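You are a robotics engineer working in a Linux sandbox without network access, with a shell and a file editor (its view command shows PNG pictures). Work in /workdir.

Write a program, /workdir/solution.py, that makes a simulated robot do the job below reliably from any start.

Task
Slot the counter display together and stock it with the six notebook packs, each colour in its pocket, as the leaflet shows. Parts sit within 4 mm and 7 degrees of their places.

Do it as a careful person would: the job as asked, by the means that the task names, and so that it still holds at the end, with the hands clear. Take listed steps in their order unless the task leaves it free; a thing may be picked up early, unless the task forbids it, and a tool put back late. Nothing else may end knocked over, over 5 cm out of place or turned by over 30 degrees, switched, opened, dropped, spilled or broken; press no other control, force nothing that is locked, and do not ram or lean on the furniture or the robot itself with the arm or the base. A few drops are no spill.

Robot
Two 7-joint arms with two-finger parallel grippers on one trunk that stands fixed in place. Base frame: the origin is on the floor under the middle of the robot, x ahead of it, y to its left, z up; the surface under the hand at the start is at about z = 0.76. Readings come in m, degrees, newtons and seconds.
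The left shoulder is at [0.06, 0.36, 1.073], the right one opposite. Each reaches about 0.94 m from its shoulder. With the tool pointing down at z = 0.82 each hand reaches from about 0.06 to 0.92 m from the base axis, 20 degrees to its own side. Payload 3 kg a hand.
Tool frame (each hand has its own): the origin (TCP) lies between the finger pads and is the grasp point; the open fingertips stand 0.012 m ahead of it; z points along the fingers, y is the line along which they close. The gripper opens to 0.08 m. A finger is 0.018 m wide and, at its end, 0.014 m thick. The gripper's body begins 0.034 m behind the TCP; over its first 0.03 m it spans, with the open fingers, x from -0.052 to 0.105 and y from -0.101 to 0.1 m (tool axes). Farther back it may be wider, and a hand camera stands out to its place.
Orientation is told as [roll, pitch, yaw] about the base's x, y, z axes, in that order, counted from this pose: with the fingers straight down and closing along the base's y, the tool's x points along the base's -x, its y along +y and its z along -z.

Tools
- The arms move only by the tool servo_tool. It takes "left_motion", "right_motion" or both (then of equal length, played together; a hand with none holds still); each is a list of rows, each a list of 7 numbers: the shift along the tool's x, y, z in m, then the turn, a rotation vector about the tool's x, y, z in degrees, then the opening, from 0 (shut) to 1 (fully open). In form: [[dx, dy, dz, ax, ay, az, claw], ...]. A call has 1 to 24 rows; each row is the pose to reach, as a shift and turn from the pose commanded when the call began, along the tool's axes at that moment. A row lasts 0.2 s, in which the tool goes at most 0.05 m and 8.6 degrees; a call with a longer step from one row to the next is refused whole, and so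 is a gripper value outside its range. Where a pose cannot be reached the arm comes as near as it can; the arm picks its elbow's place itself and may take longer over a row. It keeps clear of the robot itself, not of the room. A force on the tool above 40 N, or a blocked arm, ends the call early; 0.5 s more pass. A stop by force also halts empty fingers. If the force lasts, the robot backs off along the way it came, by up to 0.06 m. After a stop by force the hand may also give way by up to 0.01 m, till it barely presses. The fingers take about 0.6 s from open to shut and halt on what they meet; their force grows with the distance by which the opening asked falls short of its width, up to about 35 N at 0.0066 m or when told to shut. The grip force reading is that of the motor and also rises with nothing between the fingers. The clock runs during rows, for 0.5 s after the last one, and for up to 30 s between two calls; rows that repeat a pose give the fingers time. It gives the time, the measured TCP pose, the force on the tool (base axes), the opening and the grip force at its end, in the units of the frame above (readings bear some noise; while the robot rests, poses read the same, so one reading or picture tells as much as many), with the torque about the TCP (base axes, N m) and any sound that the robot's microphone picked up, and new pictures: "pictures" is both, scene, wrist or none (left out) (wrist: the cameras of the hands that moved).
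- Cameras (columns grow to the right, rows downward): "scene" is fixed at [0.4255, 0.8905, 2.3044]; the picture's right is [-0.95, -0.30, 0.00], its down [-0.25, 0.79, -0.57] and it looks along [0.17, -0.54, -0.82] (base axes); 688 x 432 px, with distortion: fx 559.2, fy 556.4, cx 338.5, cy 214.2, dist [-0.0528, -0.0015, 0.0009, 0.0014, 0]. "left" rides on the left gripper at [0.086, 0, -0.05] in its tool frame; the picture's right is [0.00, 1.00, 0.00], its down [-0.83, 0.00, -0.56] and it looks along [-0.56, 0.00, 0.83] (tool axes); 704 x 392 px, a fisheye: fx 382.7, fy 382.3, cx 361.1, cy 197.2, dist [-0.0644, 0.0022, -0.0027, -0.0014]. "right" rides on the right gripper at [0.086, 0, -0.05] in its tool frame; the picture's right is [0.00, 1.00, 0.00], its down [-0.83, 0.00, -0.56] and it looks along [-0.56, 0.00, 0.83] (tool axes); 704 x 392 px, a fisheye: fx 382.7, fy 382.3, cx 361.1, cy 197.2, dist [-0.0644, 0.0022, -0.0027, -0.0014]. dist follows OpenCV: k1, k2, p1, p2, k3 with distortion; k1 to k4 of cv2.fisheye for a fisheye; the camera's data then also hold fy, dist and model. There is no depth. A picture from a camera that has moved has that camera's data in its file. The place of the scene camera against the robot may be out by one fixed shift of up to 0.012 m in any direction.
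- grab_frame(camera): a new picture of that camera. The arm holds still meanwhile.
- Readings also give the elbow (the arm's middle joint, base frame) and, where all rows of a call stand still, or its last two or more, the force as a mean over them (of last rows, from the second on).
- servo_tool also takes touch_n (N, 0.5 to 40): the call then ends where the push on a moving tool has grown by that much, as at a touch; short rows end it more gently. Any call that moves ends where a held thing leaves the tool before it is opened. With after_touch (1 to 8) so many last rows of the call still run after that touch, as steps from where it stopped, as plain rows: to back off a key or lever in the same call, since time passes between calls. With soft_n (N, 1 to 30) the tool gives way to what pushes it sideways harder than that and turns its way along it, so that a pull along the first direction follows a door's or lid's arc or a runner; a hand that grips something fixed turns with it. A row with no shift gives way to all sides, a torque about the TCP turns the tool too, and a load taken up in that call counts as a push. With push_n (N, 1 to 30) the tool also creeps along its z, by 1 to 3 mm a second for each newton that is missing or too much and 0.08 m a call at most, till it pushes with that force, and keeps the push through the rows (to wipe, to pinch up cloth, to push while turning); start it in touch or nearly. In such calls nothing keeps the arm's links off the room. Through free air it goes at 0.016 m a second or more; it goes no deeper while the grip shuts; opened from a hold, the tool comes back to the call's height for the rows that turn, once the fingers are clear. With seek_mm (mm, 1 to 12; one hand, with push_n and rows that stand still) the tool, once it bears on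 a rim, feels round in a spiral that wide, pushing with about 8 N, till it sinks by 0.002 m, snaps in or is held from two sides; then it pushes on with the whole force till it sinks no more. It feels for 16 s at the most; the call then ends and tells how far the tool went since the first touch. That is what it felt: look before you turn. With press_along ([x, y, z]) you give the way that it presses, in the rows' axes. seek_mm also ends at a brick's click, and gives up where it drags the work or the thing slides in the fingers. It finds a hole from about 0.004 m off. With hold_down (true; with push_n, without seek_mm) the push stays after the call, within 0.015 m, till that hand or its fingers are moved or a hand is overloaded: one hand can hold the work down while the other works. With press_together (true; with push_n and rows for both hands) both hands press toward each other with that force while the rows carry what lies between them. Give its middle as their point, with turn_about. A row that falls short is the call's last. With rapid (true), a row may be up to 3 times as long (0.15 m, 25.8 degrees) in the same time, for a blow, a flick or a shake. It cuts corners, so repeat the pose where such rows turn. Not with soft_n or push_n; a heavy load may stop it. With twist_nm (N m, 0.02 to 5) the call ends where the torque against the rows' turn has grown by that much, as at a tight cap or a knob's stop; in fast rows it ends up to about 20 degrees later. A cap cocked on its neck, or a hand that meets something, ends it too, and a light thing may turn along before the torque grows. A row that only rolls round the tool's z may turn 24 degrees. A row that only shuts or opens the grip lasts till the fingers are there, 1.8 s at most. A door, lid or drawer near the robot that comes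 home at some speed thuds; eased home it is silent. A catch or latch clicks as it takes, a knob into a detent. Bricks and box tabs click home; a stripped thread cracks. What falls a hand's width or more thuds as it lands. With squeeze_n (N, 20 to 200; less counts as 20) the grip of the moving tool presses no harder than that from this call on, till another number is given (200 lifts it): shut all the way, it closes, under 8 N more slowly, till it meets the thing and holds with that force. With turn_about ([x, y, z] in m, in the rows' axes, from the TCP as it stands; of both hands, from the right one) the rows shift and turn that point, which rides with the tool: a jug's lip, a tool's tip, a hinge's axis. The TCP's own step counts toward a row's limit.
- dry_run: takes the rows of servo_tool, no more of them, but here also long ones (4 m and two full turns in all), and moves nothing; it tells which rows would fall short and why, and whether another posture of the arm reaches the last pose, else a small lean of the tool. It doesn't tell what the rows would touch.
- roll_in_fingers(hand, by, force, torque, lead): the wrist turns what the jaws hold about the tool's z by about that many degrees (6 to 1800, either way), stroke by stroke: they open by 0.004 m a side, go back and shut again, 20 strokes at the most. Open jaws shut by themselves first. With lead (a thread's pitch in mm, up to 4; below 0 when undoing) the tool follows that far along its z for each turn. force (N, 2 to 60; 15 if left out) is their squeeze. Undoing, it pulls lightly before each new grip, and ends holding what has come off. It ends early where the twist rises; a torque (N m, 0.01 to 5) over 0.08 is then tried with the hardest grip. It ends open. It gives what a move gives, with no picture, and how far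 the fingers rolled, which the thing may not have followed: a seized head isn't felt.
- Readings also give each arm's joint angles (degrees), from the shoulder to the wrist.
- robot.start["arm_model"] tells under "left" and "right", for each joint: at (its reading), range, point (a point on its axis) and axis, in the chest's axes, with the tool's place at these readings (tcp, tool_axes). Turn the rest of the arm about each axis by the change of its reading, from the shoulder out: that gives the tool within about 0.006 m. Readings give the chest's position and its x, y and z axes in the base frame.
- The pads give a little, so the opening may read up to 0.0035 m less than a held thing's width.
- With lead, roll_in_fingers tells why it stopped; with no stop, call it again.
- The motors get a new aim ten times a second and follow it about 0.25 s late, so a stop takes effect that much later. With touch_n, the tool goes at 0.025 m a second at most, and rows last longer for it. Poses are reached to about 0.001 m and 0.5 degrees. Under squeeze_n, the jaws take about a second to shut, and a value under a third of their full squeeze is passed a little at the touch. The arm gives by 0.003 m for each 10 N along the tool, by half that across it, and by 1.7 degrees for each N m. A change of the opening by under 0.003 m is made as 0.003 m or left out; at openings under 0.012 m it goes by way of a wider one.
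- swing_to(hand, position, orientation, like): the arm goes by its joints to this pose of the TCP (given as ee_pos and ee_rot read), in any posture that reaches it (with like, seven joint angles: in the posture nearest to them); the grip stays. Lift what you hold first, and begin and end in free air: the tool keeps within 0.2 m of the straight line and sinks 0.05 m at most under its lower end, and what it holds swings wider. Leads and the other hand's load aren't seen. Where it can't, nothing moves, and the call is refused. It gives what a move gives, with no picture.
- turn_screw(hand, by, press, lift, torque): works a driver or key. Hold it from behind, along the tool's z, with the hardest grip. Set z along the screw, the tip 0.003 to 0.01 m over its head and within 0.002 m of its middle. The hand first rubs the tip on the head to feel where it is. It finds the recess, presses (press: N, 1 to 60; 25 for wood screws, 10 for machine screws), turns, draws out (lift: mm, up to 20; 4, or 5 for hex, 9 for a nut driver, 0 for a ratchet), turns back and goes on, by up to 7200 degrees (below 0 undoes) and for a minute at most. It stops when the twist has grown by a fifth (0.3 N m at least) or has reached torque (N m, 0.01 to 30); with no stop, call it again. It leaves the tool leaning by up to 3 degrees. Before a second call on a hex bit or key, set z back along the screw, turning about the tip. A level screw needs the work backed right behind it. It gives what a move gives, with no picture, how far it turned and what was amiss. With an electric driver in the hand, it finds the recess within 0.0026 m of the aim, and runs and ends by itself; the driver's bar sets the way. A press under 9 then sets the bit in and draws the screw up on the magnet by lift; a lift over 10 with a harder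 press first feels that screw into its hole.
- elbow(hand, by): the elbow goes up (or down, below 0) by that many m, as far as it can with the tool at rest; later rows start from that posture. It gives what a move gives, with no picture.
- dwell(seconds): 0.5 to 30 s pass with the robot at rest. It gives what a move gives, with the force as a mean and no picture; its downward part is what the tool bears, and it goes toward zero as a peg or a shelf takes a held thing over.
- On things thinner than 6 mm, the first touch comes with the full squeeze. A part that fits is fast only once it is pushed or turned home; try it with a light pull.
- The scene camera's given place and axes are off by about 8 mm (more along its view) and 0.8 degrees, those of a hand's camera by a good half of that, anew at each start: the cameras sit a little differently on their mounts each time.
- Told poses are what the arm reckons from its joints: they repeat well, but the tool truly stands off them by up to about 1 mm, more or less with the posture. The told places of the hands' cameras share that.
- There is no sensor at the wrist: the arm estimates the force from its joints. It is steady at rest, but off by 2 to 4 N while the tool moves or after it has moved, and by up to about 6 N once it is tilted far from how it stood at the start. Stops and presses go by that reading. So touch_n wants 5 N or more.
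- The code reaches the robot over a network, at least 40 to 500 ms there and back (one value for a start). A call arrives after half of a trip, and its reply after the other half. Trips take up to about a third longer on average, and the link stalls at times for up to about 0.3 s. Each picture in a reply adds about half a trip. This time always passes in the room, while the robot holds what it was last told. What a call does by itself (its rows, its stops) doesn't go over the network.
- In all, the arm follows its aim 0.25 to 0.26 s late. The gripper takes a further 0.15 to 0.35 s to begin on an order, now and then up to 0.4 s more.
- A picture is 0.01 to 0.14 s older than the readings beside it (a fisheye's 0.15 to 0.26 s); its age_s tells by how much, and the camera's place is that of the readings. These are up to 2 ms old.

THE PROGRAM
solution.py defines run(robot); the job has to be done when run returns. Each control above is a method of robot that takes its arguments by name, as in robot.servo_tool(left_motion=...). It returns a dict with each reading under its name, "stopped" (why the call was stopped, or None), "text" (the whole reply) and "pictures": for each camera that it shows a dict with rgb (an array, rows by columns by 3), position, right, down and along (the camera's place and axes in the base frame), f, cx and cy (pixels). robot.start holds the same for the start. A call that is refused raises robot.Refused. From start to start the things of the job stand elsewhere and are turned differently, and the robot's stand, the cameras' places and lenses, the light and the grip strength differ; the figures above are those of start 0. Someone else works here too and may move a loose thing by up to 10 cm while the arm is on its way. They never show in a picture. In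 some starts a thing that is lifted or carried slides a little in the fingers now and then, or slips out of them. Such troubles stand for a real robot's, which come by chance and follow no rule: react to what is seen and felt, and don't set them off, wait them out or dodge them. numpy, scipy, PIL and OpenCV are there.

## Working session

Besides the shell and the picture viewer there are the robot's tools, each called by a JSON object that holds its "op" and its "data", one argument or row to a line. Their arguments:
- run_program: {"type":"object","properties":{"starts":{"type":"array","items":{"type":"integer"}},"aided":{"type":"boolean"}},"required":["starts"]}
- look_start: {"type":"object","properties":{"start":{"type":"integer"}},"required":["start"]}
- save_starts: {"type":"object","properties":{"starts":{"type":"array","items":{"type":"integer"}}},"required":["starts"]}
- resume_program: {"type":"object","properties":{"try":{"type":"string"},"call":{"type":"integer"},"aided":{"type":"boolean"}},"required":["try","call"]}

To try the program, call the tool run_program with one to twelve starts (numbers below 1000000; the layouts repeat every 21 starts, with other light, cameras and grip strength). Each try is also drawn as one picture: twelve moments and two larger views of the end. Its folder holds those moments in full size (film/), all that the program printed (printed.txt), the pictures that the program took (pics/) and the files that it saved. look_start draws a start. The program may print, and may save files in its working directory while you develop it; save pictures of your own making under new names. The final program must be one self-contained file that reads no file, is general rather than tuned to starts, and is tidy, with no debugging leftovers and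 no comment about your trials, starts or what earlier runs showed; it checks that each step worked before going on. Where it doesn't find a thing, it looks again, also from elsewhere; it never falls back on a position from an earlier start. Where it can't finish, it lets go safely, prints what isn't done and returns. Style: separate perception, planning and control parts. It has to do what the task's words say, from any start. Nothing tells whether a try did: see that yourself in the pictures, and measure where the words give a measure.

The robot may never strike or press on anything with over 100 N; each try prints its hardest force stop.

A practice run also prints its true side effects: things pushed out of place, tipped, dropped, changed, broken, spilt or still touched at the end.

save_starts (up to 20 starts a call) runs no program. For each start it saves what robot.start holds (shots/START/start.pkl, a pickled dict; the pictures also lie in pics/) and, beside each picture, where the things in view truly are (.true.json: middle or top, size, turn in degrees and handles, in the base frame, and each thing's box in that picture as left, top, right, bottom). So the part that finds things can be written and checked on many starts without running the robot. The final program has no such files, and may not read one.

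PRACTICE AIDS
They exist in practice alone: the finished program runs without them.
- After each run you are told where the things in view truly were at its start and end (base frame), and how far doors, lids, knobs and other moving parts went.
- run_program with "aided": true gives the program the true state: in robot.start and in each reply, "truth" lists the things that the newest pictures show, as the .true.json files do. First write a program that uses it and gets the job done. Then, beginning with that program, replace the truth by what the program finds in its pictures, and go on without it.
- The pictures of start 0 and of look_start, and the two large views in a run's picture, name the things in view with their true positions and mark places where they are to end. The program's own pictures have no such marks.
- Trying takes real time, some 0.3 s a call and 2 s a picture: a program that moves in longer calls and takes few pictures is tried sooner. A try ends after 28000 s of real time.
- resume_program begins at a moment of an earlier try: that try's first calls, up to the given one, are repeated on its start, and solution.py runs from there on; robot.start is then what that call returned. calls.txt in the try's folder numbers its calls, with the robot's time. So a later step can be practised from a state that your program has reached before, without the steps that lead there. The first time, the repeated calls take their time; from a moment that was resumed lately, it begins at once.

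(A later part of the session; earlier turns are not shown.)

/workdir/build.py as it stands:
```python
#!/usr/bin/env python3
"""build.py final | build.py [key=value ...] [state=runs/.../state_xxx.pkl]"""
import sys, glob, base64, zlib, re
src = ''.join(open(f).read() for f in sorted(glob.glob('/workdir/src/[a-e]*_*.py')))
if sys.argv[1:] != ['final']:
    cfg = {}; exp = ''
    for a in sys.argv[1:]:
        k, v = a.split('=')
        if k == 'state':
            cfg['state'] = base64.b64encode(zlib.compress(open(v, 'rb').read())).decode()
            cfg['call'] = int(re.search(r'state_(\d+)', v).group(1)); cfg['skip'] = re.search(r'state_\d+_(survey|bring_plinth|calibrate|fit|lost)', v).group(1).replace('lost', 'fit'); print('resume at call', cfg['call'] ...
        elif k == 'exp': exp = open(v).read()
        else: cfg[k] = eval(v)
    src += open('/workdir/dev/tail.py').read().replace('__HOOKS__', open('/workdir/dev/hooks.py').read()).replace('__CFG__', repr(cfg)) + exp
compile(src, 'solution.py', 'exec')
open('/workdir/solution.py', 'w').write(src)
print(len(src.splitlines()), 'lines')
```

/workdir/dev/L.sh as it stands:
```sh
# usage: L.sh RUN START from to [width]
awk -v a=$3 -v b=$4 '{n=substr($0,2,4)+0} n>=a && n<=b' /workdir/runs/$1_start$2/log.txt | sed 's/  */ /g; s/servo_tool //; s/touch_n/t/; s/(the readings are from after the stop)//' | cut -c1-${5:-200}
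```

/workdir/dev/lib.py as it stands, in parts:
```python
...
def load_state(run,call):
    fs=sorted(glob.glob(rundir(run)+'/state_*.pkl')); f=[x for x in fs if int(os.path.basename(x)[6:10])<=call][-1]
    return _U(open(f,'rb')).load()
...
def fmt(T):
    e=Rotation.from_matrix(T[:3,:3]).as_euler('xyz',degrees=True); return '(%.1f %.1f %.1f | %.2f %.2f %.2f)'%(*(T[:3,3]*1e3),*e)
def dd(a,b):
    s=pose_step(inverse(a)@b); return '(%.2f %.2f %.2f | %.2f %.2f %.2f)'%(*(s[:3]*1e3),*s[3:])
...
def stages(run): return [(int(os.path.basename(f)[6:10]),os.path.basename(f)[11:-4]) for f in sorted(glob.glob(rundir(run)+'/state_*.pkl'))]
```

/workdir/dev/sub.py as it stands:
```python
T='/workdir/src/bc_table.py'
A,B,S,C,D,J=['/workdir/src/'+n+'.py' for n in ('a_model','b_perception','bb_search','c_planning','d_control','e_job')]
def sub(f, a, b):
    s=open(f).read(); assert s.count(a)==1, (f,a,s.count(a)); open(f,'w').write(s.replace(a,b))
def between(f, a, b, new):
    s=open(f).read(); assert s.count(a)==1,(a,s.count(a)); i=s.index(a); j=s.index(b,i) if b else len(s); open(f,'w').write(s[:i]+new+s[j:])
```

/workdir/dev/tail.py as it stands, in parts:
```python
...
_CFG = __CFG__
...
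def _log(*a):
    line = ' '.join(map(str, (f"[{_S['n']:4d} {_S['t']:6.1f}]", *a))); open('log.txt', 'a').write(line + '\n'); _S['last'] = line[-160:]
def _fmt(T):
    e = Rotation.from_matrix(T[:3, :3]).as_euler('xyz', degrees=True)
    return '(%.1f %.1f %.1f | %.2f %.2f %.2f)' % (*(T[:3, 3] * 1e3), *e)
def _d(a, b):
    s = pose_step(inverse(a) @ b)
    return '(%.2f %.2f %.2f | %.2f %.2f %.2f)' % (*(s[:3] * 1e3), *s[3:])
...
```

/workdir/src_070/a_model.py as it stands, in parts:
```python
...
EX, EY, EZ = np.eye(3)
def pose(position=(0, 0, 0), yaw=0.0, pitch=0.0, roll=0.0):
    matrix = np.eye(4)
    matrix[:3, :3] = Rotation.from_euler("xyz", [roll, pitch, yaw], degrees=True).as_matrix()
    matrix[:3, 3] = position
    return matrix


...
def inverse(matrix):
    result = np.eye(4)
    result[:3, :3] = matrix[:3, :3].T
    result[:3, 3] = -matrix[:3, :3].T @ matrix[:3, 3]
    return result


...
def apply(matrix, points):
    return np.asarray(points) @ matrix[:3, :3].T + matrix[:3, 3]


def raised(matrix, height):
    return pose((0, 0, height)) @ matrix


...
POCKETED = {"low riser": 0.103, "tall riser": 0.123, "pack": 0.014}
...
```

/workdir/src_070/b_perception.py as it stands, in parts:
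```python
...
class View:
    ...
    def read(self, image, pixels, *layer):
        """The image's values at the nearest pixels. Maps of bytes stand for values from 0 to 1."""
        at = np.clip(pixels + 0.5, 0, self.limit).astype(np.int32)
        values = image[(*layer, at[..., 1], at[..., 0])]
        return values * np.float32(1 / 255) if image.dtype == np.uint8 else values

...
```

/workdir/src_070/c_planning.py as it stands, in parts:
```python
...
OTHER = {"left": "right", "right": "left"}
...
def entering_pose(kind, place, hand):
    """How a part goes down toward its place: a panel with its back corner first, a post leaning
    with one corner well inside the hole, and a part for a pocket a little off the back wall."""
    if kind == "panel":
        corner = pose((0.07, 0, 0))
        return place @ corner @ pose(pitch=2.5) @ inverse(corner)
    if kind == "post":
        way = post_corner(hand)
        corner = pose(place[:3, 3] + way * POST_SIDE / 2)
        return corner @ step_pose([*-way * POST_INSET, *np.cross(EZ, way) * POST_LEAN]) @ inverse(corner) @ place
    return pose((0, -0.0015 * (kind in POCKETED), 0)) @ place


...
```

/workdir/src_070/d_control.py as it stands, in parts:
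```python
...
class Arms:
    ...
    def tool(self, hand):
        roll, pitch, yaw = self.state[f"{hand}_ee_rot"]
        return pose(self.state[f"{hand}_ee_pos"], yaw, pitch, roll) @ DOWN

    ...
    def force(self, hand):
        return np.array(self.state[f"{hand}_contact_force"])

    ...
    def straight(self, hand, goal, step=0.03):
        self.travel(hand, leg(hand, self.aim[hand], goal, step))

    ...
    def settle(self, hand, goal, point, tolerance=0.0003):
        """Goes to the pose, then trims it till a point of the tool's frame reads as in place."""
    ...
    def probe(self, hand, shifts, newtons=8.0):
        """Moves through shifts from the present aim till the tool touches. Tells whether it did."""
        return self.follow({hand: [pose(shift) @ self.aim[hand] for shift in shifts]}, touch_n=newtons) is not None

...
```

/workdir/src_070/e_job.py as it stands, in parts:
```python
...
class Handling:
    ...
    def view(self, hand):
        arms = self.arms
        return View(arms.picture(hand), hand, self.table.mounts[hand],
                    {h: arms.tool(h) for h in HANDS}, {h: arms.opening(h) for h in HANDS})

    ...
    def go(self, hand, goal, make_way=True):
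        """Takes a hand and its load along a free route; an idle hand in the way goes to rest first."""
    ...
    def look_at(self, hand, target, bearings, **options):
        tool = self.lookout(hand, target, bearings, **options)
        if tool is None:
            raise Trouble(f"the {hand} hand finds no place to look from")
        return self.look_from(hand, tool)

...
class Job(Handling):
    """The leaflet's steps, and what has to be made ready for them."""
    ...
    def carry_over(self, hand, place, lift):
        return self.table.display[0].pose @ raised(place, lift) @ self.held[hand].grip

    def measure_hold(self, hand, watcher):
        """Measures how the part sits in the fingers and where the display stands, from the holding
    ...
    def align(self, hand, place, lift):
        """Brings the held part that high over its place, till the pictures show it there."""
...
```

View /workdir/v/a.png

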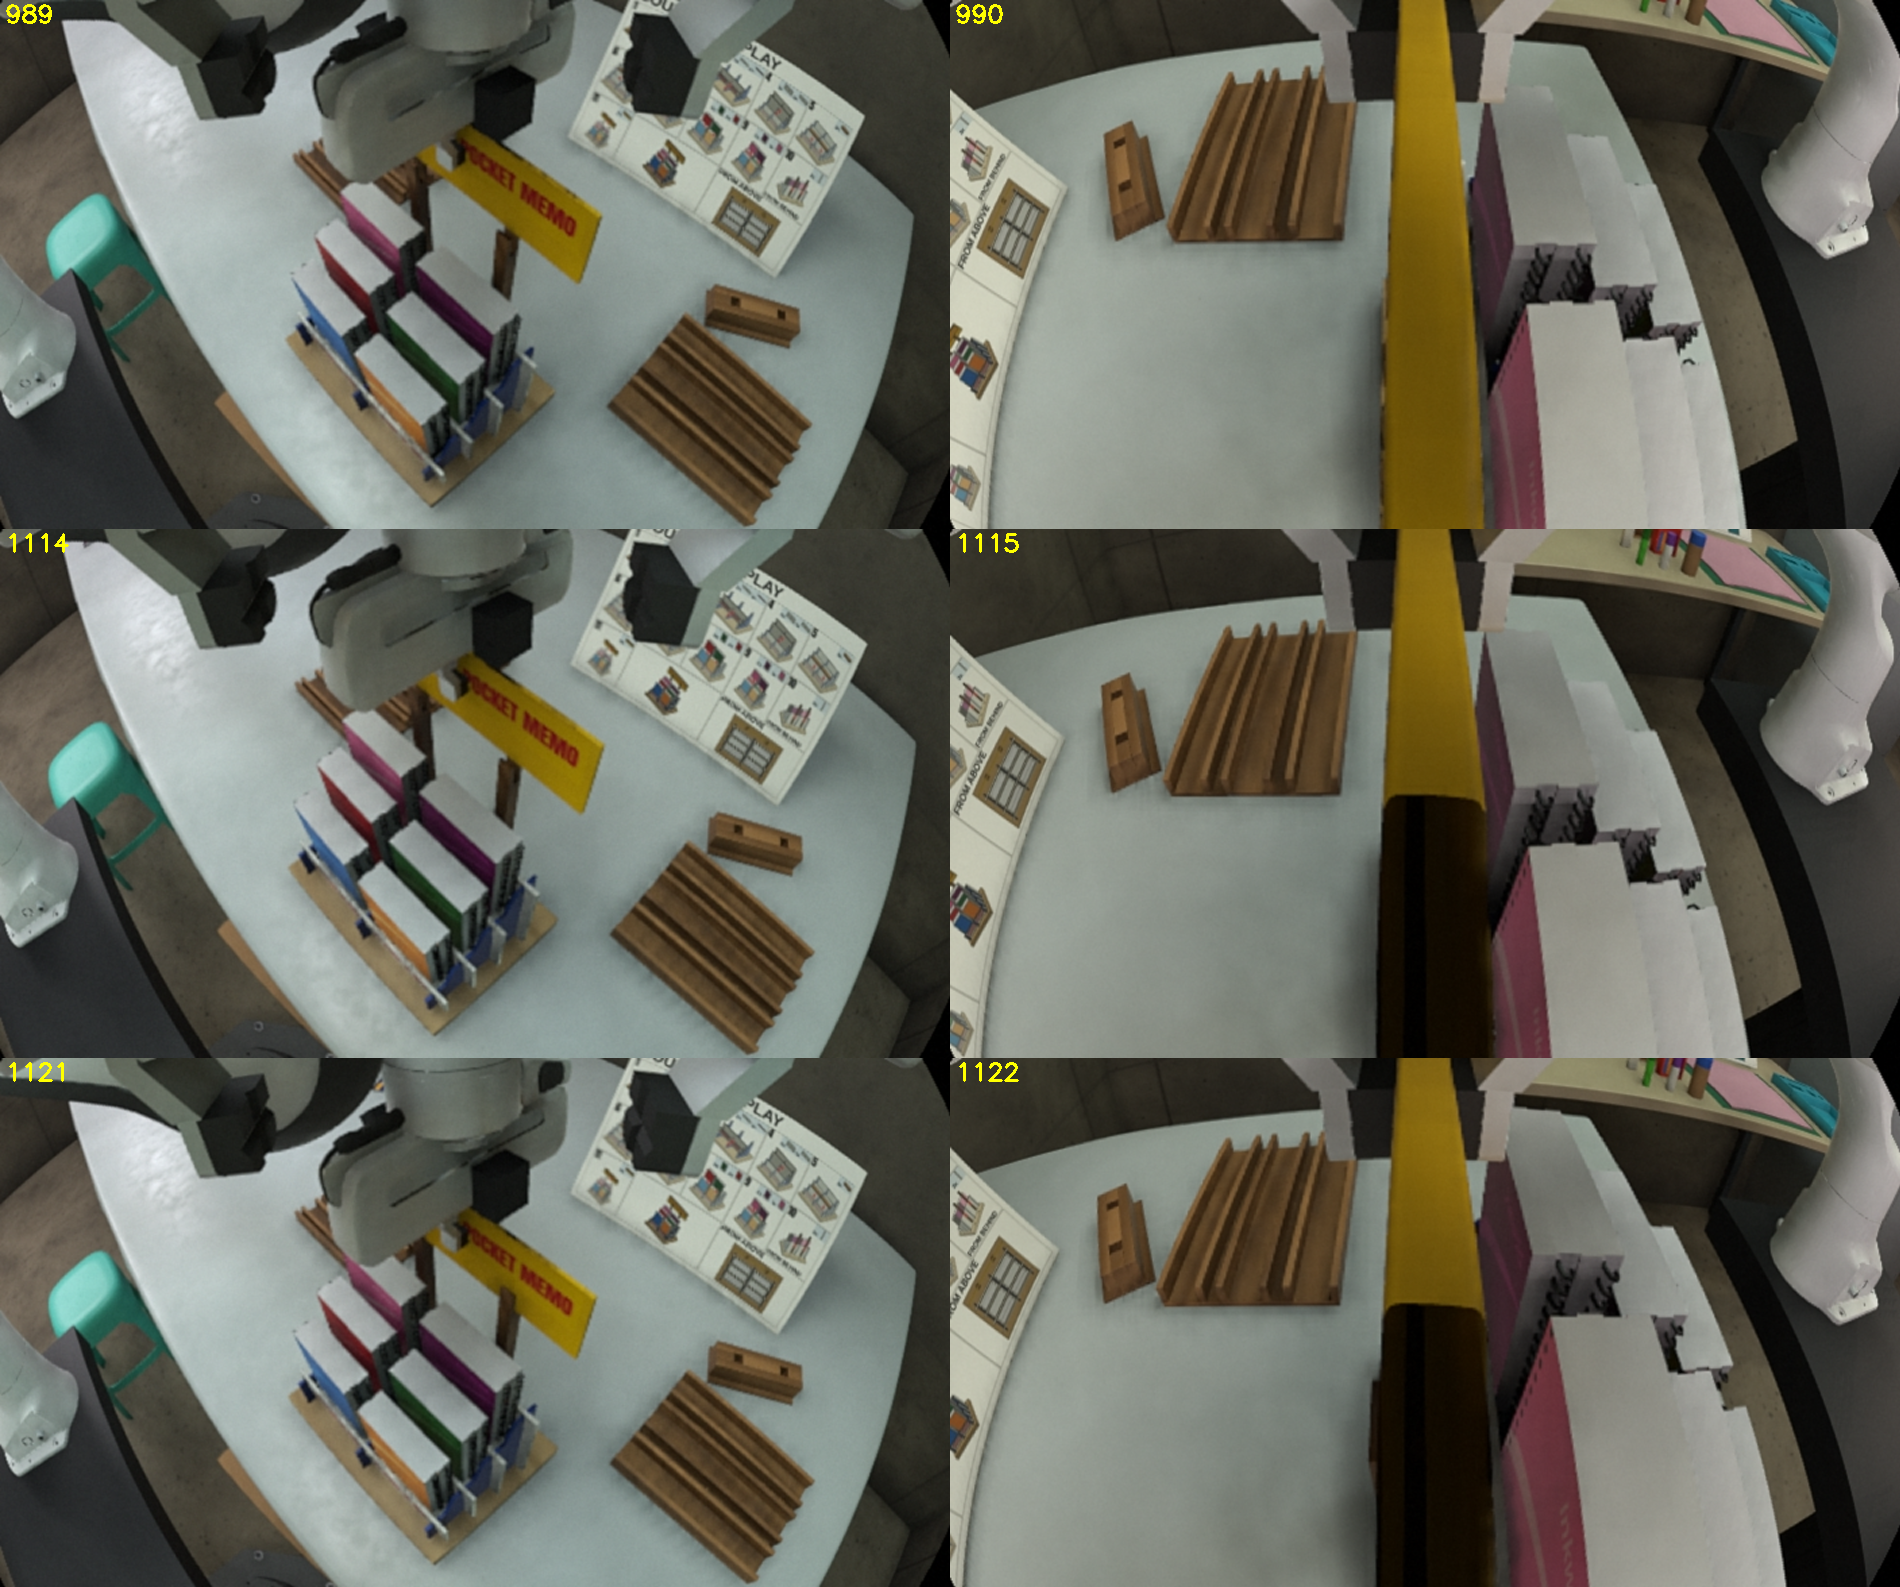

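```bash
cd /workdir; cat > dev/x_head.py <<'E'

def _ins(s, hand, place):
    arms, plinth = s.arms, s.table.display[0]
    s.go(hand, s.carry_over(hand, place, 0.07))
    watcher = s.look_at(OTHER[hand], apply(plinth.pose @ place, (0, 0, 0.05)), (45, 30, 60))
    s.measure_hold(hand, watcher)
    arms.straight(hand, s.carry_over(hand, place, 0.036), 0.01)
    s.align(hand, place, 0.034)
    frame = plinth.pose.copy()
    for pitch in (4, -4):
        for off in _CFG['offs']:
            target = frame @ pose((0, off / 1000, 0)) @ place @ pose(pitch=pitch)
            arms.settle(hand, raised(target, 0.034) @ s.held[hand].grip, apply(inverse(s.held[hand].grip), (0, 0, 0)))
            before = inverse(frame) @ arms.tool(hand) @ inverse(s.held[hand].grip)
            hit = arms.probe(hand, np.outer(np.arange(1, 11) * 0.0011, -EZ), 5)
            _log('PROBE pitch', pitch, 'off', off, 'hit', hit, 'from', _fmt(before), 'to', _fmt(inverse(frame) @ arms.tool(hand) @ inverse(s.held[hand].grip)), 'T', arms.state[hand + '_wrist_torque'], 'F', arms.force(hand))
            arms.straight(hand, raised(arms.aim[hand], 0.012), 0.006)
            g = s.held[hand].grip
            if hit or abs(off) > 1.4:
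                s.measure_hold(hand, s.view(OTHER[hand])); _log('   PROBE grip', _d(g, s.held[hand].grip))
    raise _Done
Job.insert = _ins
E
python build.py state=$(ls runs/071_start53/state_0963_fit_header.pkl) exp=dev/x_head.py "offs=[0,0.6,1.2,1.8,2.4,3,-0.6,-1.2,-1.8,-2.4,-3]"
```

```text
resume at call 963
3288 lines
```

{"op": "resume_program", "data": {
  "try": "071_start53",
  "call": 963,
  "aided": true
}}

```text
start 53: the program ran to its end; ended at 2255 s after 188 calls; force stops 2, the hardest at 40 N; side effects: none; picture: runs/072_start53/film.png
truly, at the start (base frame, m): display plinth middle [0.808, -0.111, 0.773], turned 93.0 degrees; stepped side panel middle [0.782, 0.231, 0.842], turned -91.0 degrees; stepped side panel middle [0.822, 0.23, 0.842], turned -91.0 degrees; stepped side panel middle [0.862, 0.229, 0.842], turned -91.0 degrees; price board middle [0.622, 0.226, 0.788], turned -91.0 degrees; low cross board middle [0.702, 0.224, 0.803], turned -91.0 degrees; high cross board middle [0.742, 0.223, 0.818], turned -91.0 degrees; tall cross board middle [0.902, 0.219, 0.833], turned -91.0 degrees; low riser middle [0.654, -0.058, 0.775], turned 88.0 degrees; low riser middle [0.542, 0.038, 0.775], turned -16.0 degrees; tall riser middle [0.587, -0.308, 0.79], turned 67.0 degrees; tall riser middle [0.624, -0.162, 0.79], turned 9.0 degrees; blue notebook pack middle [0.73, -0.474, 0.839], turned -91.0 degrees; orange notebook pack middle [0.792, -0.345, 0.839], turned -91.0 degrees; red notebook pack middle [0.672, -0.343, 0.839], turned -91.0 degrees; green notebook pack middle [0.79, -0.475, 0.839], turned -91.0 degrees
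truly, at the end (base frame, m): display plinth middle [0.52, -0.09, 0.773], turned -91.0 degrees; stepped side panel middle [0.511, 0.02, 0.844], turned -1.0 degrees; stepped side panel middle [0.509, -0.09, 0.844], turned -1.0 degrees; stepped side panel middle [0.507, -0.2, 0.845], turned -1.0 degrees; price board middle [0.453, -0.089, 0.808], turned -91.0 degrees; low cross board middle [0.491, -0.09, 0.824], turned -91.0 degrees; high cross board middle [0.529, -0.09, 0.838], turned -91.0 degrees; tall cross board middle [0.567, -0.091, 0.854], turned -91.0 degrees; blue notebook pack middle [0.474, -0.035, 0.859], turned -91.0 degrees; orange notebook pack middle [0.471, -0.144, 0.859], turned -91.0 degrees; red notebook pack middle [0.512, -0.036, 0.889], turned -91.0 degrees; green notebook pack middle [0.51, -0.148, 0.889], turned -91.0 degrees; pink notebook pack middle [0.55, -0.036, 0.919], turned -92.0 degrees; purple notebook pack middle [0.548, -0.146, 0.919], turned -91.0 degrees; forked post middle [0.595, -0.036, 0.895], turned -1.0 degrees; forked post middle [0.593, -0.146, 0.895], turned -1.0 degrees
[1151 2255.2] DEV STOP
```

```bash
cd /workdir; grep -E "PROBE|Trouble|EXC" runs/072_start53/log.txt | cut -c14-215
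```

```text
 PROBE pitch 4 off 0 hit False from (-0.4 73.7 273.0 | 0.30 3.94 0.07) to (-0.4 73.9 262.0 | 0.30 4.04 0.07) T [0.07, 0.12, 0.39] F [ 0.1  0.2 -2. ]
 PROBE pitch 4 off 0.6 hit False from (0.1 75.5 272.5 | -0.20 4.14 0.06) to (-0.3 75.5 263.9 | -0.10 4.34 0.07) T [0.34, 0.29, 0.28] F [ 0.2 -0.6  0.7]
 PROBE pitch 4 off 1.2 hit False from (-0.5 75.8 272.5 | -0.20 4.14 0.06) to (-0.7 75.4 264.0 | -0.10 4.34 0.07) T [0.35, 0.39, 0.4] F [ 1.2 -0.4  2.4]
 PROBE pitch 4 off 1.8 hit True from (-0.0 75.7 272.1 | 0.30 4.04 0.07) to (1.4 76.8 269.0 | 0.50 3.34 0.08) T [-0.05, 0.31, 0.31] F [ 0.1  0.4 -1.5]
    PROBE grip (0.27 0.07 0.47 | 0.01 -0.16 -0.01)
 PROBE pitch 4 off 2.4 hit True from (0.1 77.0 272.5 | -0.29 4.70 0.05) to (0.7 77.0 269.8 | -0.09 4.10 0.05) T [-0.15, -0.06, 0.26] F [-0.7  1.4 -1.6]
    PROBE grip (0.30 0.34 -0.10 | -0.02 0.30 0.02)
 PROBE pitch 4 off 3 hit True from (0.7 76.9 272.9 | -0.01 4.39 0.08) to (1.2 77.8 269.5 | 0.09 3.79 0.08) T [0.01, 0.09, 0.18] F [-0.3  0.5 -0.5]
    PROBE grip (-0.11 -0.05 1.55 | -0.10 0.98 -0.02)
 PROBE pitch 4 off -0.6 hit False from (0.2 74.0 272.5 | -0.21 4.32 0.06) to (-0.2 73.1 261.7 | -0.21 4.32 0.06) T [-0.07, 0.19, 0.3] F [ 0.7  1.7 -2.1]
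 PROBE pitch 4 off -1.2 hit False from (-0.0 73.2 272.6 | -0.21 4.32 0.06) to (0.1 72.9 261.9 | -0.21 4.32 0.06) T [0.11, 0.28, 0.24] F [ 1.2  0.9 -1.1]
 PROBE pitch 4 off -1.8 hit False from (-0.2 72.4 272.3 | 0.29 4.22 -0.34) to (0.2 72.3 261.0 | 0.29 4.22 -0.34) T [-0.02, 0.0, 0.39] F [-1.3  2.  -1.8]
    PROBE grip (-0.22 -0.09 0.21 | -0.01 0.34 -0.02)
 PROBE pitch 4 off -2.4 hit False from (0.1 71.9 272.4 | -0.23 3.97 0.05) to (0.0 72.4 261.0 | -0.23 3.97 0.05) T [-0.04, 0.13, 0.28] F [ 0.1  0.8 -1.7]
    PROBE grip (-0.51 -0.02 0.11 | 0.00 -0.05 -0.02)
 PROBE pitch 4 off -3 hit False from (-0.1 70.8 272.2 | -0.23 4.02 0.03) to (-0.2 71.4 261.4 | -0.23 4.02 0.03) T [-0.17, 0.14, 0.27] F [ 0.1  1.7 -0.9]
    PROBE grip (0.46 0.09 -0.56 | -0.01 -0.12 0.02)
 PROBE pitch -4 off 0 hit True from (-0.0 74.3 272.6 | -0.03 -3.85 -0.09) to (-0.3 74.7 272.4 | -0.03 -3.75 -0.09) T [0.1, 0.18, 0.18] F [ 0.6  0.5 -0.4]
    PROBE grip (-0.16 0.06 -0.66 | 0.04 0.17 0.01)
 PROBE pitch -4 off 0.6 hit True from (0.1 74.6 272.7 | 0.00 -4.03 -0.07) to (-1.0 75.0 271.6 | 0.00 -4.03 -0.07) T [-0.03, -0.03, 0.17] F [0.  2.1 0.1]
    PROBE grip (0.04 -0.22 -0.29 | 0.01 -0.33 0.01)
 PROBE pitch -4 off 1.2 hit True from (1.0 75.5 273.0 | 0.01 -4.30 0.03) to (0.2 75.9 271.2 | 0.11 -3.89 -0.06) T [0.09, 0.06, 0.25] F [-0.2  0.8 -1.8]
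    PROBE grip (-0.08 -0.04 0.22 | -0.00 -0.27 -0.01)
 PROBE pitch -4 off 1.8 hit True from (0.6 76.3 273.0 | 0.01 -4.12 0.03) to (-0.1 76.8 271.7 | 0.11 -3.92 -0.07) T [0.03, 0.26, 0.18] F [ 1.4  1.  -0.7]
    PROBE grip (-0.15 0.15 0.07 | 0.01 -0.15 0.02)
 PROBE pitch -4 off 2.4 hit True from (0.1 76.2 273.4 | -0.08 -4.37 -0.05) to (-0.8 76.6 271.8 | 0.02 -3.87 -0.05) T [-0.01, 0.3, 0.12] F [ 0.9  0.9 -1.3]
    PROBE grip (-0.34 -0.26 0.56 | -0.00 0.01 -0.01)
 PROBE pitch -4 off 3 hit True from (0.4 76.7 272.4 | -0.08 -4.37 -0.07) to (-0.7 77.2 272.0 | 0.02 -3.97 -0.06) T [0.14, 0.27, 0.13] F [ 0.4  0.4 -0.8]
    PROBE grip (0.00 -0.17 0.11 | 0.00 -0.38 -0.01)
 PROBE pitch -4 off -0.6 hit False from (-0.7 73.9 272.6 | -0.17 -4.20 0.42) to (0.0 73.8 261.7 | -0.17 -4.20 0.42) T [0.01, 0.22, 0.26] F [ 0.1 -0.2 -2.7]
 PROBE pitch -4 off -1.2 hit False from (0.2 72.9 272.4 | -0.17 -4.20 -0.08) to (0.4 72.9 261.3 | -0.07 -4.20 -0.08) T [-0.27, 0.13, 0.41] F [ 0.   1.6 -1.4]
 PROBE pitch -4 off -1.8 hit False from (0.1 72.6 272.1 | -0.17 -4.20 -0.08) to (-0.7 72.8 261.4 | -0.17 -4.20 -0.08) T [-0.14, 0.15, 0.38] F [-0.1  1.9 -1.3]
    PROBE grip (0.55 0.50 -0.16 | -0.03 -0.17 -0.01)
 PROBE pitch -4 off -2.4 hit False from (-0.2 71.9 272.7 | -0.21 -4.02 -0.09) to (0.3 71.9 261.7 | -0.21 -4.02 -0.09) T [-0.05, 0.13, 0.27] F [-0.9  1.3 -1.5]
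    PROBE grip (0.33 -0.08 0.19 | 0.02 -0.25 0.01)
 PROBE pitch -4 off -3 hit False from (-0.6 72.3 272.0 | -0.19 -3.78 -0.08) to (-0.6 71.8 261.3 | -0.19 -3.78 -0.08) T [-0.08, 0.26, 0.31] F [ 0.8  0.6 -0.9]
    PROBE grip (-0.02 0.12 0.29 | -0.00 0.30 0.01)
```

```bash
cd /workdir; ls runs/071_start53 | grep -v "^state\|^o0\|^o1"; for d in runs/07[0-2]_start{0,12,53,54,56,59}; do [ -d $d ] && echo "$d $(stat -c %y $d/film.png | cut -c12-19) $(stat -c %y $d/log.txt | cut -c12-19)"; done; nproc; uptime; for d in runs/0{51,64,71}_*; do echo "$d: $(awk '/fit header/{f=1} f&&/lower 3[0-9]/{print prev} {prev=$0}' $d/log.txt | sed 's/.*touch//' | tail -1) $(awk '/fit header/{f=1} f&&/held True/{l=$0} END{print l}' $d/log.txt | sed 's/.*rel/rel/')"; done
```

```text
calls.txt
film
film.png
log.txt
pics
printed.txt
solution.py
runs/070_start0 00:00:00 01:49:27
runs/070_start12 00:00:00 01:49:30
runs/071_start53 00:00:00 02:31:32
runs/072_start53 00:00:00 03:21:49
runs/071_start54 00:00:00 02:24:36
runs/071_start56 00:00:00 02:23:20
runs/071_start59 00:00:00 02:18:03
2
 03:23:12 up 1 day,  6:44,  0 users,  load average: 0.09, 0.07, 0.03
runs/051_start31:  l [0.5893 0.0712 1.0448] F[-0.2, 0.9, 1.3] w0.0042 rel (-0.1 74.6 240.0 | 0.22 0.31 -0.21) sup 0.61 0.75
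runs/051_start34:  l [0.6002 0.04   1.0454] F[-0.6, -0.8, 0.5] w0.004 rel (-1.0 74.9 241.0 | 0.26 0.02 -0.07) sup 0.68 0.69
runs/051_start36:  l [ 0.6131 -0.082   1.0453] F[2.3, -0.3, -0.7] w0.004 rel (-0.0 76.1 239.9 | 0.18 0.64 -0.06) sup 0.21 0.88
runs/051_start37: _n': 8.0}  l [ 0.5951 -0.0699  1.0773] F[-0.3, -0.5, 6.6] w0.0034 rel (-0.5 74.8 240.4 | 0.15 1.19 -0.20) sup 0.81 0.85
runs/051_start39:  l [0.6068 0.0181 1.0452] F[-0.7, -0.5, 0.9] w0.0039 rel (0.9 74.4 239.4 | 0.21 0.23 0.00) sup 0.50 0.68
runs/051_start40: _n': 8.0}  l [ 0.6179 -0.1103  1.0445] F[-1.2, 0.8, 5.4] w0.004 rel (0.6 74.0 239.3 | 0.07 -0.03 0.10) sup 0.70 0.72
runs/051_start41:  l [ 0.5912 -0.0422  1.0449] F[0.8, 0.4, 2.0] w0.004 rel (-0.7 74.2 242.0 | 0.38 0.42 0.20) sup 0.52 0.67
runs/051_start43:  l [ 0.5997 -0.0531  1.0457] F[2.2, 0.4, -2.1] w0.004 rel (-1.6 74.8 241.4 | 0.42 1.32 -0.02) sup 0.06 0.88
runs/064_start45:  l [ 0.6059 -0.0641  1.0459] F[-2.2, -1.3, 3.3] w0.0041 rel (0.2 73.1 243.3 | 0.00 0.15 -0.07) sup 0.59 0.71
runs/064_start46:  
runs/064_start49:  l [ 0.5912 -0.0564  1.0455] F[-0.4, 1.2, 2.4] w0.0042 rel (-2.2 74.4 241.8 | 0.05 1.53 0.32) sup 0.50 0.87
runs/064_start50:  l [ 0.6015 -0.014   1.0447] F[1.5, -0.1, 2.5] w0.0039 rel (-1.1 74.2 241.2 | 0.35 1.16 -0.08) sup 0.14 0.83
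runs/064_start51:  l [ 0.5876 -0.0603  1.045 ] F[-0.5, 3.1, 4.8] w0.004 rel (-0.7 74.6 242.3 | 0.14 0.28 0.34) sup 0.43 0.64
runs/071_start53:  l [ 0.5969 -0.0903  1.046 ] F[1.0, 0.1, -2.0] w0.004 rel (-1.0 74.4 242.5 | -0.12 0.01 0.38) sup 0.29 0.86
runs/071_start54:  l [0.5972 0.0293 1.0454] F[0.0, 0.6, 0.5] w0.004 rel (0.6 74.6 239.7 | 0.43 0.52 -0.19) sup 0.87 0.82
runs/071_start56:  l [0.5949 0.0498 1.0444] F[0.9, -1.9, -0.4] w0.004 rel (0.9 75.2 238.5 | -0.14 0.25 0.21) sup 0.15 0.81
runs/071_start59:  l [0.5931 0.0541 1.0445] F[-0.1, 0.4, 0.4] w0.0039 rel (-0.9 76.1 239.5 | 0.24 0.34 0.28) sup 0.87 0.91
```

```bash
cd /workdir; for r in 051 064; do for d in runs/${r}_*; do echo -n "$(stat -c %y $d/log.txt | cut -c12-19) "; done; echo; done; stat -c "%n %y" runs/050*/log.txt runs/063*/log.txt runs/069*/log.txt | cut -c1-60; cat > dev/p7.py <<'E'
exec(open('/workdir/dev/lib.py').read())
T={53:(520,-90),54:(522,31),56:(519,50),59:(516,50)}
for s in T:
    run=f'071_start{s}'; print(s,T[s])
    for c,n in stages(run):
        if n.startswith('fit') and any(k in n for k in('panel','tall_board','blue','purple','post','header')):
            j=load_state(run,c); print('  ',c,n,fmt(j.table.display[0].pose))
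    print('  mounts',[dd(np.eye(4),m) for m in j.table.mounts.values()])
    for b in j.table.display[12:]: print('    ',b.name,fmt(inverse(j.table.display[0].pose)@b.pose))
E
python dev/p7.py
```

```text
19:23:43 19:24:46 19:20:23 19:26:59 19:24:46 19:22:34 19:25:01 19:21:33 
00:18:30 00:11:07 00:22:05 00:16:34 00:19:05 
runs/050_start13/log.txt 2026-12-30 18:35:40.017477475 +0000
runs/063_start2/log.txt 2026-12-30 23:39:39.030330152 +0000
runs/069_start44/log.txt 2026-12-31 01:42:10.659149456 +0000
53 (520, -90)
   238 fit_panel (519.9 -90.0 760.0 | -0.00 -0.00 -91.25)
   274 fit_panel (518.9 -89.4 760.0 | 0.00 -0.00 -91.14)
   319 fit_panel (519.8 -89.4 760.0 | 0.00 -0.00 -91.22)
   387 fit_panel (519.8 -89.4 760.0 | 0.00 -0.00 -91.22)
   527 fit_tall_board (521.6 -90.6 760.0 | -0.00 0.00 -91.23)
   699 fit_blue_pack (520.3 -90.4 760.0 | 0.00 -0.00 -91.35)
   864 fit_purple_pack (520.4 -90.4 760.0 | -0.00 0.00 -91.29)
   894 fit_post (520.7 -90.6 760.0 | -0.00 0.00 -91.35)
   932 fit_post (519.8 -91.1 760.0 | -0.00 -0.00 -91.31)
   963 fit_header (520.6 -90.6 760.0 | -0.00 -0.00 -91.52)
   996 fit_header (521.7 -90.5 759.2 | -0.12 0.02 -91.45)
   1033 fit_header (521.1 -89.7 759.6 | -0.20 0.07 -91.60)
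   1071 fit_header (520.9 -90.2 759.3 | -0.20 0.04 -91.55)
   1097 fit_header (521.2 -90.7 758.8 | -0.14 0.02 -91.52)
  mounts ['(1.76 0.59 2.25 | -0.38 -0.45 0.10)', '(-3.86 -1.08 -3.89 | -0.53 0.43 -0.14)']
     blue pack (-54.4 -47.2 26.0 | 0.24 0.03 -0.35)
     orange pack (54.9 -48.5 25.9 | -0.04 -0.02 0.20)
     red pack (-53.9 -9.7 56.2 | 0.09 -0.11 -0.44)
     green pack (57.8 -9.5 55.9 | 0.02 0.06 0.45)
     pink pack (-53.1 27.4 86.4 | -0.29 -0.57 -0.64)
     purple pack (54.7 28.6 85.9 | 0.10 0.09 -0.17)
     post (-55.0 74.5 8.0 | 0.00 0.00 -90.00)
     post (55.0 74.5 8.0 | 0.00 0.00 -90.00)
54 (522, 31)
   145 fit_panel (521.4 30.6 760.0 | -0.00 0.00 -90.71)
   184 fit_panel (521.8 30.8 760.0 | 0.00 0.00 -90.73)
   224 fit_panel (522.0 31.0 760.0 | 0.00 0.00 -90.76)
   401 fit_tall_board (523.2 29.8 760.0 | -0.00 0.00 -90.72)
   570 fit_blue_pack (522.1 30.9 760.0 | -0.00 -0.00 -90.65)
   729 fit_purple_pack (522.9 29.8 760.0 | -0.00 0.00 -90.62)
   762 fit_post (523.2 30.7 760.0 | -0.00 0.00 -90.56)
   809 fit_post (522.8 30.1 760.0 | -0.00 -0.00 -90.83)
   840 fit_header (522.6 30.4 760.0 | -0.00 -0.00 -90.87)
  mounts ['(3.46 -0.90 -3.50 | -0.36 0.43 -0.16)', '(2.30 -3.90 -3.15 | 0.02 -0.01 0.24)']
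     blue pack (-53.7 -47.6 26.0 | 0.26 -0.30 -0.07)
     orange pack (54.5 -47.6 25.7 | 0.20 0.15 -0.21)
     red pack (-54.5 -10.4 56.0 | 0.05 -0.14 0.09)
     green pack (56.9 -9.8 56.4 | 0.33 -0.18 -0.41)
     pink pack (-53.9 27.4 86.2 | -0.04 -0.24 -0.27)
     purple pack (55.3 28.4 86.2 | 0.31 -0.01 0.15)
     post (-55.1 74.5 7.8 | 0.16 0.28 -89.50)
     post (55.0 74.5 7.9 | -0.04 0.35 -89.82)
56 (519, 50)
   172 fit_panel (519.2 50.0 760.0 | -0.00 -0.00 -89.81)
   207 fit_panel (518.8 50.1 760.0 | 0.00 0.00 -89.76)
   252 fit_panel (518.7 50.6 760.0 | 0.00 0.00 -89.77)
   380 fit_tall_board (521.2 49.0 760.0 | -0.00 0.00 -89.84)
   593 fit_blue_pack (520.7 49.9 760.0 | -0.00 0.00 -89.83)
   759 fit_purple_pack (520.1 49.3 760.0 | -0.00 0.00 -89.77)
   792 fit_post (520.3 49.7 760.0 | -0.00 0.00 -89.83)
   825 fit_post (520.2 48.7 760.0 | -0.00 -0.00 -89.92)
   858 fit_header (520.7 48.5 760.0 | -0.00 -0.00 -89.84)
   905 fit_header (520.5 49.3 759.5 | -0.13 0.06 -89.95)
   923 fit_header (523.0 49.8 759.7 | 0.03 0.11 -89.79)
  mounts ['(1.85 -1.35 -4.09 | 0.05 -0.16 0.31)', '(-3.84 -0.91 -7.04 | -0.32 0.27 -0.18)']
     blue pack (-53.9 -47.4 26.1 | 0.26 -0.05 -0.03)
     orange pack (56.2 -47.4 25.9 | 0.33 -0.08 0.14)
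     red pack (-53.3 -10.0 56.2 | 0.13 -0.10 -0.10)
     green pack (56.6 -9.7 56.2 | 0.25 -0.16 0.02)
     pink pack (-56.0 28.7 86.2 | -0.01 -0.31 0.46)
     purple pack (56.3 28.0 86.2 | 0.20 0.13 -0.41)
     post (-55.0 74.5 8.0 | 0.00 0.00 90.00)
     post (55.0 74.5 8.0 | 0.00 0.00 90.00)
59 (516, 50)
   105 fit_panel (515.9 49.5 760.0 | 0.00 0.00 -88.47)
   138 fit_panel (515.8 49.6 760.0 | 0.00 0.00 -88.48)
   176 fit_panel (516.0 49.9 760.0 | 0.00 0.00 -88.49)
   339 fit_tall_board (517.2 50.1 760.0 | -0.00 -0.00 -88.57)
   513 fit_blue_pack (515.7 50.2 760.0 | -0.00 -0.00 -88.49)
   674 fit_purple_pack (516.4 49.6 760.0 | -0.00 0.00 -88.44)
   705 fit_post (516.0 49.7 760.0 | -0.00 0.00 -88.44)
   735 fit_post (516.3 48.6 760.0 | -0.00 -0.00 -88.67)
   768 fit_header (516.7 49.3 760.0 | -0.00 -0.00 -88.66)
  mounts ['(-3.92 -3.50 -6.41 | -0.19 0.15 -0.17)', '(2.88 -6.31 -4.03 | -0.41 -0.13 0.26)']
     blue pack (-55.0 -47.6 25.5 | -0.05 0.02 0.08)
     orange pack (55.6 -47.6 25.6 | 0.25 -0.29 0.13)
     red pack (-54.3 -11.1 55.8 | -0.14 -0.23 0.19)
     green pack (57.6 -9.6 55.9 | 0.27 0.04 -0.02)
     pink pack (-55.2 27.6 85.8 | 0.02 -0.16 0.02)
     purple pack (57.0 27.7 85.6 | 0.17 0.08 -0.65)
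     post (-55.0 74.3 7.8 | -0.14 -0.26 90.37)
     post (55.0 74.4 8.0 | 0.04 -0.19 90.01)
```

```bash
cd /workdir; cat > /tmp/ed.py <<'E'
exec(open('/workdir/dev/sub.py').read())
sub(C,'''    with one corner well inside the hole, and a part for a pocket a little off the back wall."""''','''    with one corner well inside the hole, and the header or a part for a pocket a little to the front."""''')
sub(C,'''    return pose((0, -0.0015 * (kind in POCKETED), 0)) @ place''','''    return pose((0, -0.0015 * (kind in (*POCKETED, "header")), 0)) @ place''')
E
python /tmp/ed.py; python build.py state=runs/071_start53/state_0963_fit_header.pkl
```

```text
resume at call 963
3266 lines
```

{"op": "resume_program", "data": {
  "try": "071_start53",
  "call": 963,
  "aided": true
}}

```text
start 53: the program ran to its end; ended at 2071 s after 47 calls; force stops 0; side effects: none; picture: runs/073_start53/film.png
truly, at the start (base frame, m): display plinth middle [0.808, -0.111, 0.773], turned 93.0 degrees; stepped side panel middle [0.782, 0.231, 0.842], turned -91.0 degrees; stepped side panel middle [0.822, 0.23, 0.842], turned -91.0 degrees; stepped side panel middle [0.862, 0.229, 0.842], turned -91.0 degrees; price board middle [0.622, 0.226, 0.788], turned -91.0 degrees; low cross board middle [0.702, 0.224, 0.803], turned -91.0 degrees; high cross board middle [0.742, 0.223, 0.818], turned -91.0 degrees; tall cross board middle [0.902, 0.219, 0.833], turned -91.0 degrees; low riser middle [0.654, -0.058, 0.775], turned 88.0 degrees; low riser middle [0.542, 0.038, 0.775], turned -16.0 degrees; tall riser middle [0.587, -0.308, 0.79], turned 67.0 degrees; tall riser middle [0.624, -0.162, 0.79], turned 9.0 degrees; blue notebook pack middle [0.73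, -0.474, 0.839], turned -91.0 degrees; orange notebook pack middle [0.792, -0.345, 0.839], turned -91.0 degrees; red notebook pack middle [0.672, -0.343, 0.839], turned -91.0 degrees; green notebook pack middle [0.79, -0.475, 0.839], turned -91.0 degrees
truly, at the end (base frame, m): display plinth middle [0.52, -0.09, 0.773], turned -91.0 degrees; stepped side panel middle [0.511, 0.02, 0.844], turned -1.0 degrees; stepped side panel middle [0.509, -0.09, 0.844], turned -1.0 degrees; stepped side panel middle [0.507, -0.2, 0.845], turned -1.0 degrees; price board middle [0.453, -0.089, 0.808], turned -91.0 degrees; low cross board middle [0.491, -0.09, 0.824], turned -91.0 degrees; high cross board middle [0.529, -0.09, 0.838], turned -91.0 degrees; tall cross board middle [0.567, -0.091, 0.854], turned -91.0 degrees; blue notebook pack middle [0.474, -0.035, 0.859], turned -91.0 degrees; orange notebook pack middle [0.471, -0.144, 0.859], turned -91.0 degrees; red notebook pack middle [0.512, -0.036, 0.889], turned -91.0 degrees; green notebook pack middle [0.51, -0.148, 0.889], turned -91.0 degrees; pink notebook pack middle [0.55, -0.036, 0.919], turned -92.0 degrees; purple notebook pack middle [0.548, -0.146, 0.919], turned -91.0 degrees; forked post middle [0.595, -0.036, 0.895], turned -1.0 degrees; forked post middle [0.593, -0.146, 0.895], turned -1.0 degrees
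The display is built and stocked.
[1006 2058.7]   part header True (-0.92 0.61 -0.55 | 0.69 0.47 -0.36) sup 0.90
```

```bash
cd /workdir; bash dev/L.sh 073 53 975 1131 190 | grep -v unwind
```

```text
[ 975 2002.2] part post True (-0.13 -0.06 -0.02 | -0.04 0.07 -0.28) sup 0.82
[ 975 2002.2] trued (55.0 74.5 8.0 | 0.00 0.00 -90.00)
[ 977 2008.0] confirm board rack True (-1.18 -0.14 0.00 | -0.00 -0.00 0.15) sup 0.76
[ 977 2008.0] part header True (-0.00 -0.00 0.00 | -0.00 -0.00 0.00) sup 0.94
[ 980 2016.2] . {'t': 8.0} l [0.6623 0.2259 0.8134] F[0.4, -0.3, -1.1] w0.0151
[ 984 2020.8] close_on header left (0.0 0.0 47.0 | 0.00 0.00 0.00) tool (662.6 226.9 813.0 | -0.00 -0.00 -92.38) True w 0.004
[ 984 2020.8] lift header left
[ 990 2033.9] held True moved (0.81 0.64 0.86 | 0.08 0.49 -0.01) disp (0.60 -0.64 -1.01 | -0.07 -0.01 -0.04) rel (-0.0 73.0 311.5 | 0.25 0.30 0.18) sup 0.17 0.82
[ 992 2040.5] . {'t': 8} l [ 0.5936 -0.0914 1.0739] F[-0.3, 0.1, -1.6] w0.004
[ 994 2040.5] confirm plinth True (-0.21 0.54 1.01 | 0.07 0.01 0.09) sup 0.62
[ 994 2040.5] held True moved (-0.25 0.77 0.78 | 0.05 0.69 -0.04) disp (0.12 -1.12 -0.58 | -0.20 0.01 -0.13) rel (-0.1 72.8 269.4 | 0.26 0.48 0.19) sup 0.39 0.78
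[ 999 2051.3] . {'t': 8.0} l [ 0.5945 -0.0911 1.0449] F[0.4, 0.5, 6.7] w0.004
[ 999 2051.3] lower 33.9 left 5.4
[1001 2051.3] confirm plinth True (0.01 1.34 0.59 | 0.20 -0.01 0.11) sup 0.63
[1001 2051.3] held True moved (0.20 0.50 1.33 | 0.06 0.04 -0.02) disp (0.09 -0.43 -0.23 | -0.09 0.01 -0.02) rel (-0.3 73.1 241.2 | 0.14 0.61 -0.39) sup 0.24 0.76
[1001 2051.3] inserted, height 2.7 drop 0.0
[1006 2058.7] part header True (-0.92 0.61 -0.55 | 0.69 0.47 -0.36) sup 0.90
[1010 2071.1] end; cpu 8
```

```bash
cd /workdir; cp -r src src_073; python build.py final; python - <<'E'
import ast,re,collections
s=open('/workdir/solution.py').read(); t=ast.parse(s)
names=collections.Counter(re.findall(r'[A-Za-z_][A-Za-z_0-9]*',re.sub(r'""".*?"""|#.*?\n','',s,flags=re.S)))
for n in ast.walk(t):
    if isinstance(n,(ast.FunctionDef,ast.ClassDef)) and names[n.name]<2: print('unused def',n.name)
    if isinstance(n,(ast.Import,ast.ImportFrom)):
        for a in n.names:
            if names[(a.asname or a.name)]<2: print('unused import',a.name)
    if isinstance(n,ast.FunctionDef):
        used={x.id for x in ast.walk(n) if isinstance(x,ast.Name) and isinstance(x.ctx,ast.Load)}
        for a in n.args.args:
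            if a.arg not in used and a.arg!='self': print('unused arg',n.name,a.arg)
        for x in ast.walk(n):
            if isinstance(x,ast.Name) and isinstance(x.ctx,ast.Store) and x.id not in used and x.id!='_': print('unused local',n.name,x.id)
for n in t.body:
    if isinstance(n,ast.Assign):
        for x in ast.walk(n):
            if isinstance(x,ast.Name) and isinstance(x.ctx,ast.Store) and x.id.isupper() and names[x.id]<2: print('unused const',x.id)
attrs=collections.Counter(x.attr for x in ast.walk(t) if isinstance(x,ast.Attribute) and isinstance(x.ctx,ast.Load))
for x in ast.walk(t):
    if isinstance(x,ast.Attribute) and isinstance(x.ctx,ast.Store) and not attrs[x.attr]: print('unread attr',x.attr)
print(max(map(len,s.splitlines())), sum(len(l)>125 for l in s.splitlines()))
E
grep -n -i -E "start [0-9]|trial|earlier run|debug|todo|open\(|imwrite|pickle|truth" solution.py; sed -n 1,30p solution.py; python build.py
```

```text
3104 lines
unused def __len__
140 18
"""Builds the counter display and stocks it, step by step as its leaflet shows.

Parts of this file:
  MODEL       shapes of the kit, of its racks and of the hands; the leaflet's places
  PERCEPTION  finds those shapes in the hand cameras' pictures
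  PLANNING    reach, clearance, routes, grasps and the building site
  CONTROL     moves the arms and the fingers
  JOB         the leaflet's steps, each one checked before the next
"""
import copy
import functools
import itertools
from contextlib import suppress

import cv2
import numpy as np
from scipy.optimize import linear_sum_assignment
from scipy.spatial.transform import Rotation

# ======================================================================================
# MODEL
# A thing's frame: origin in the middle of its foot, x to the right, y to the back, z up.
# Lengths are in m and angles in degrees.
# ======================================================================================

TABLE_Z = 0.76
HANDS = ("left", "right")
EX, EY, EZ = np.eye(3)


3266 lines
```

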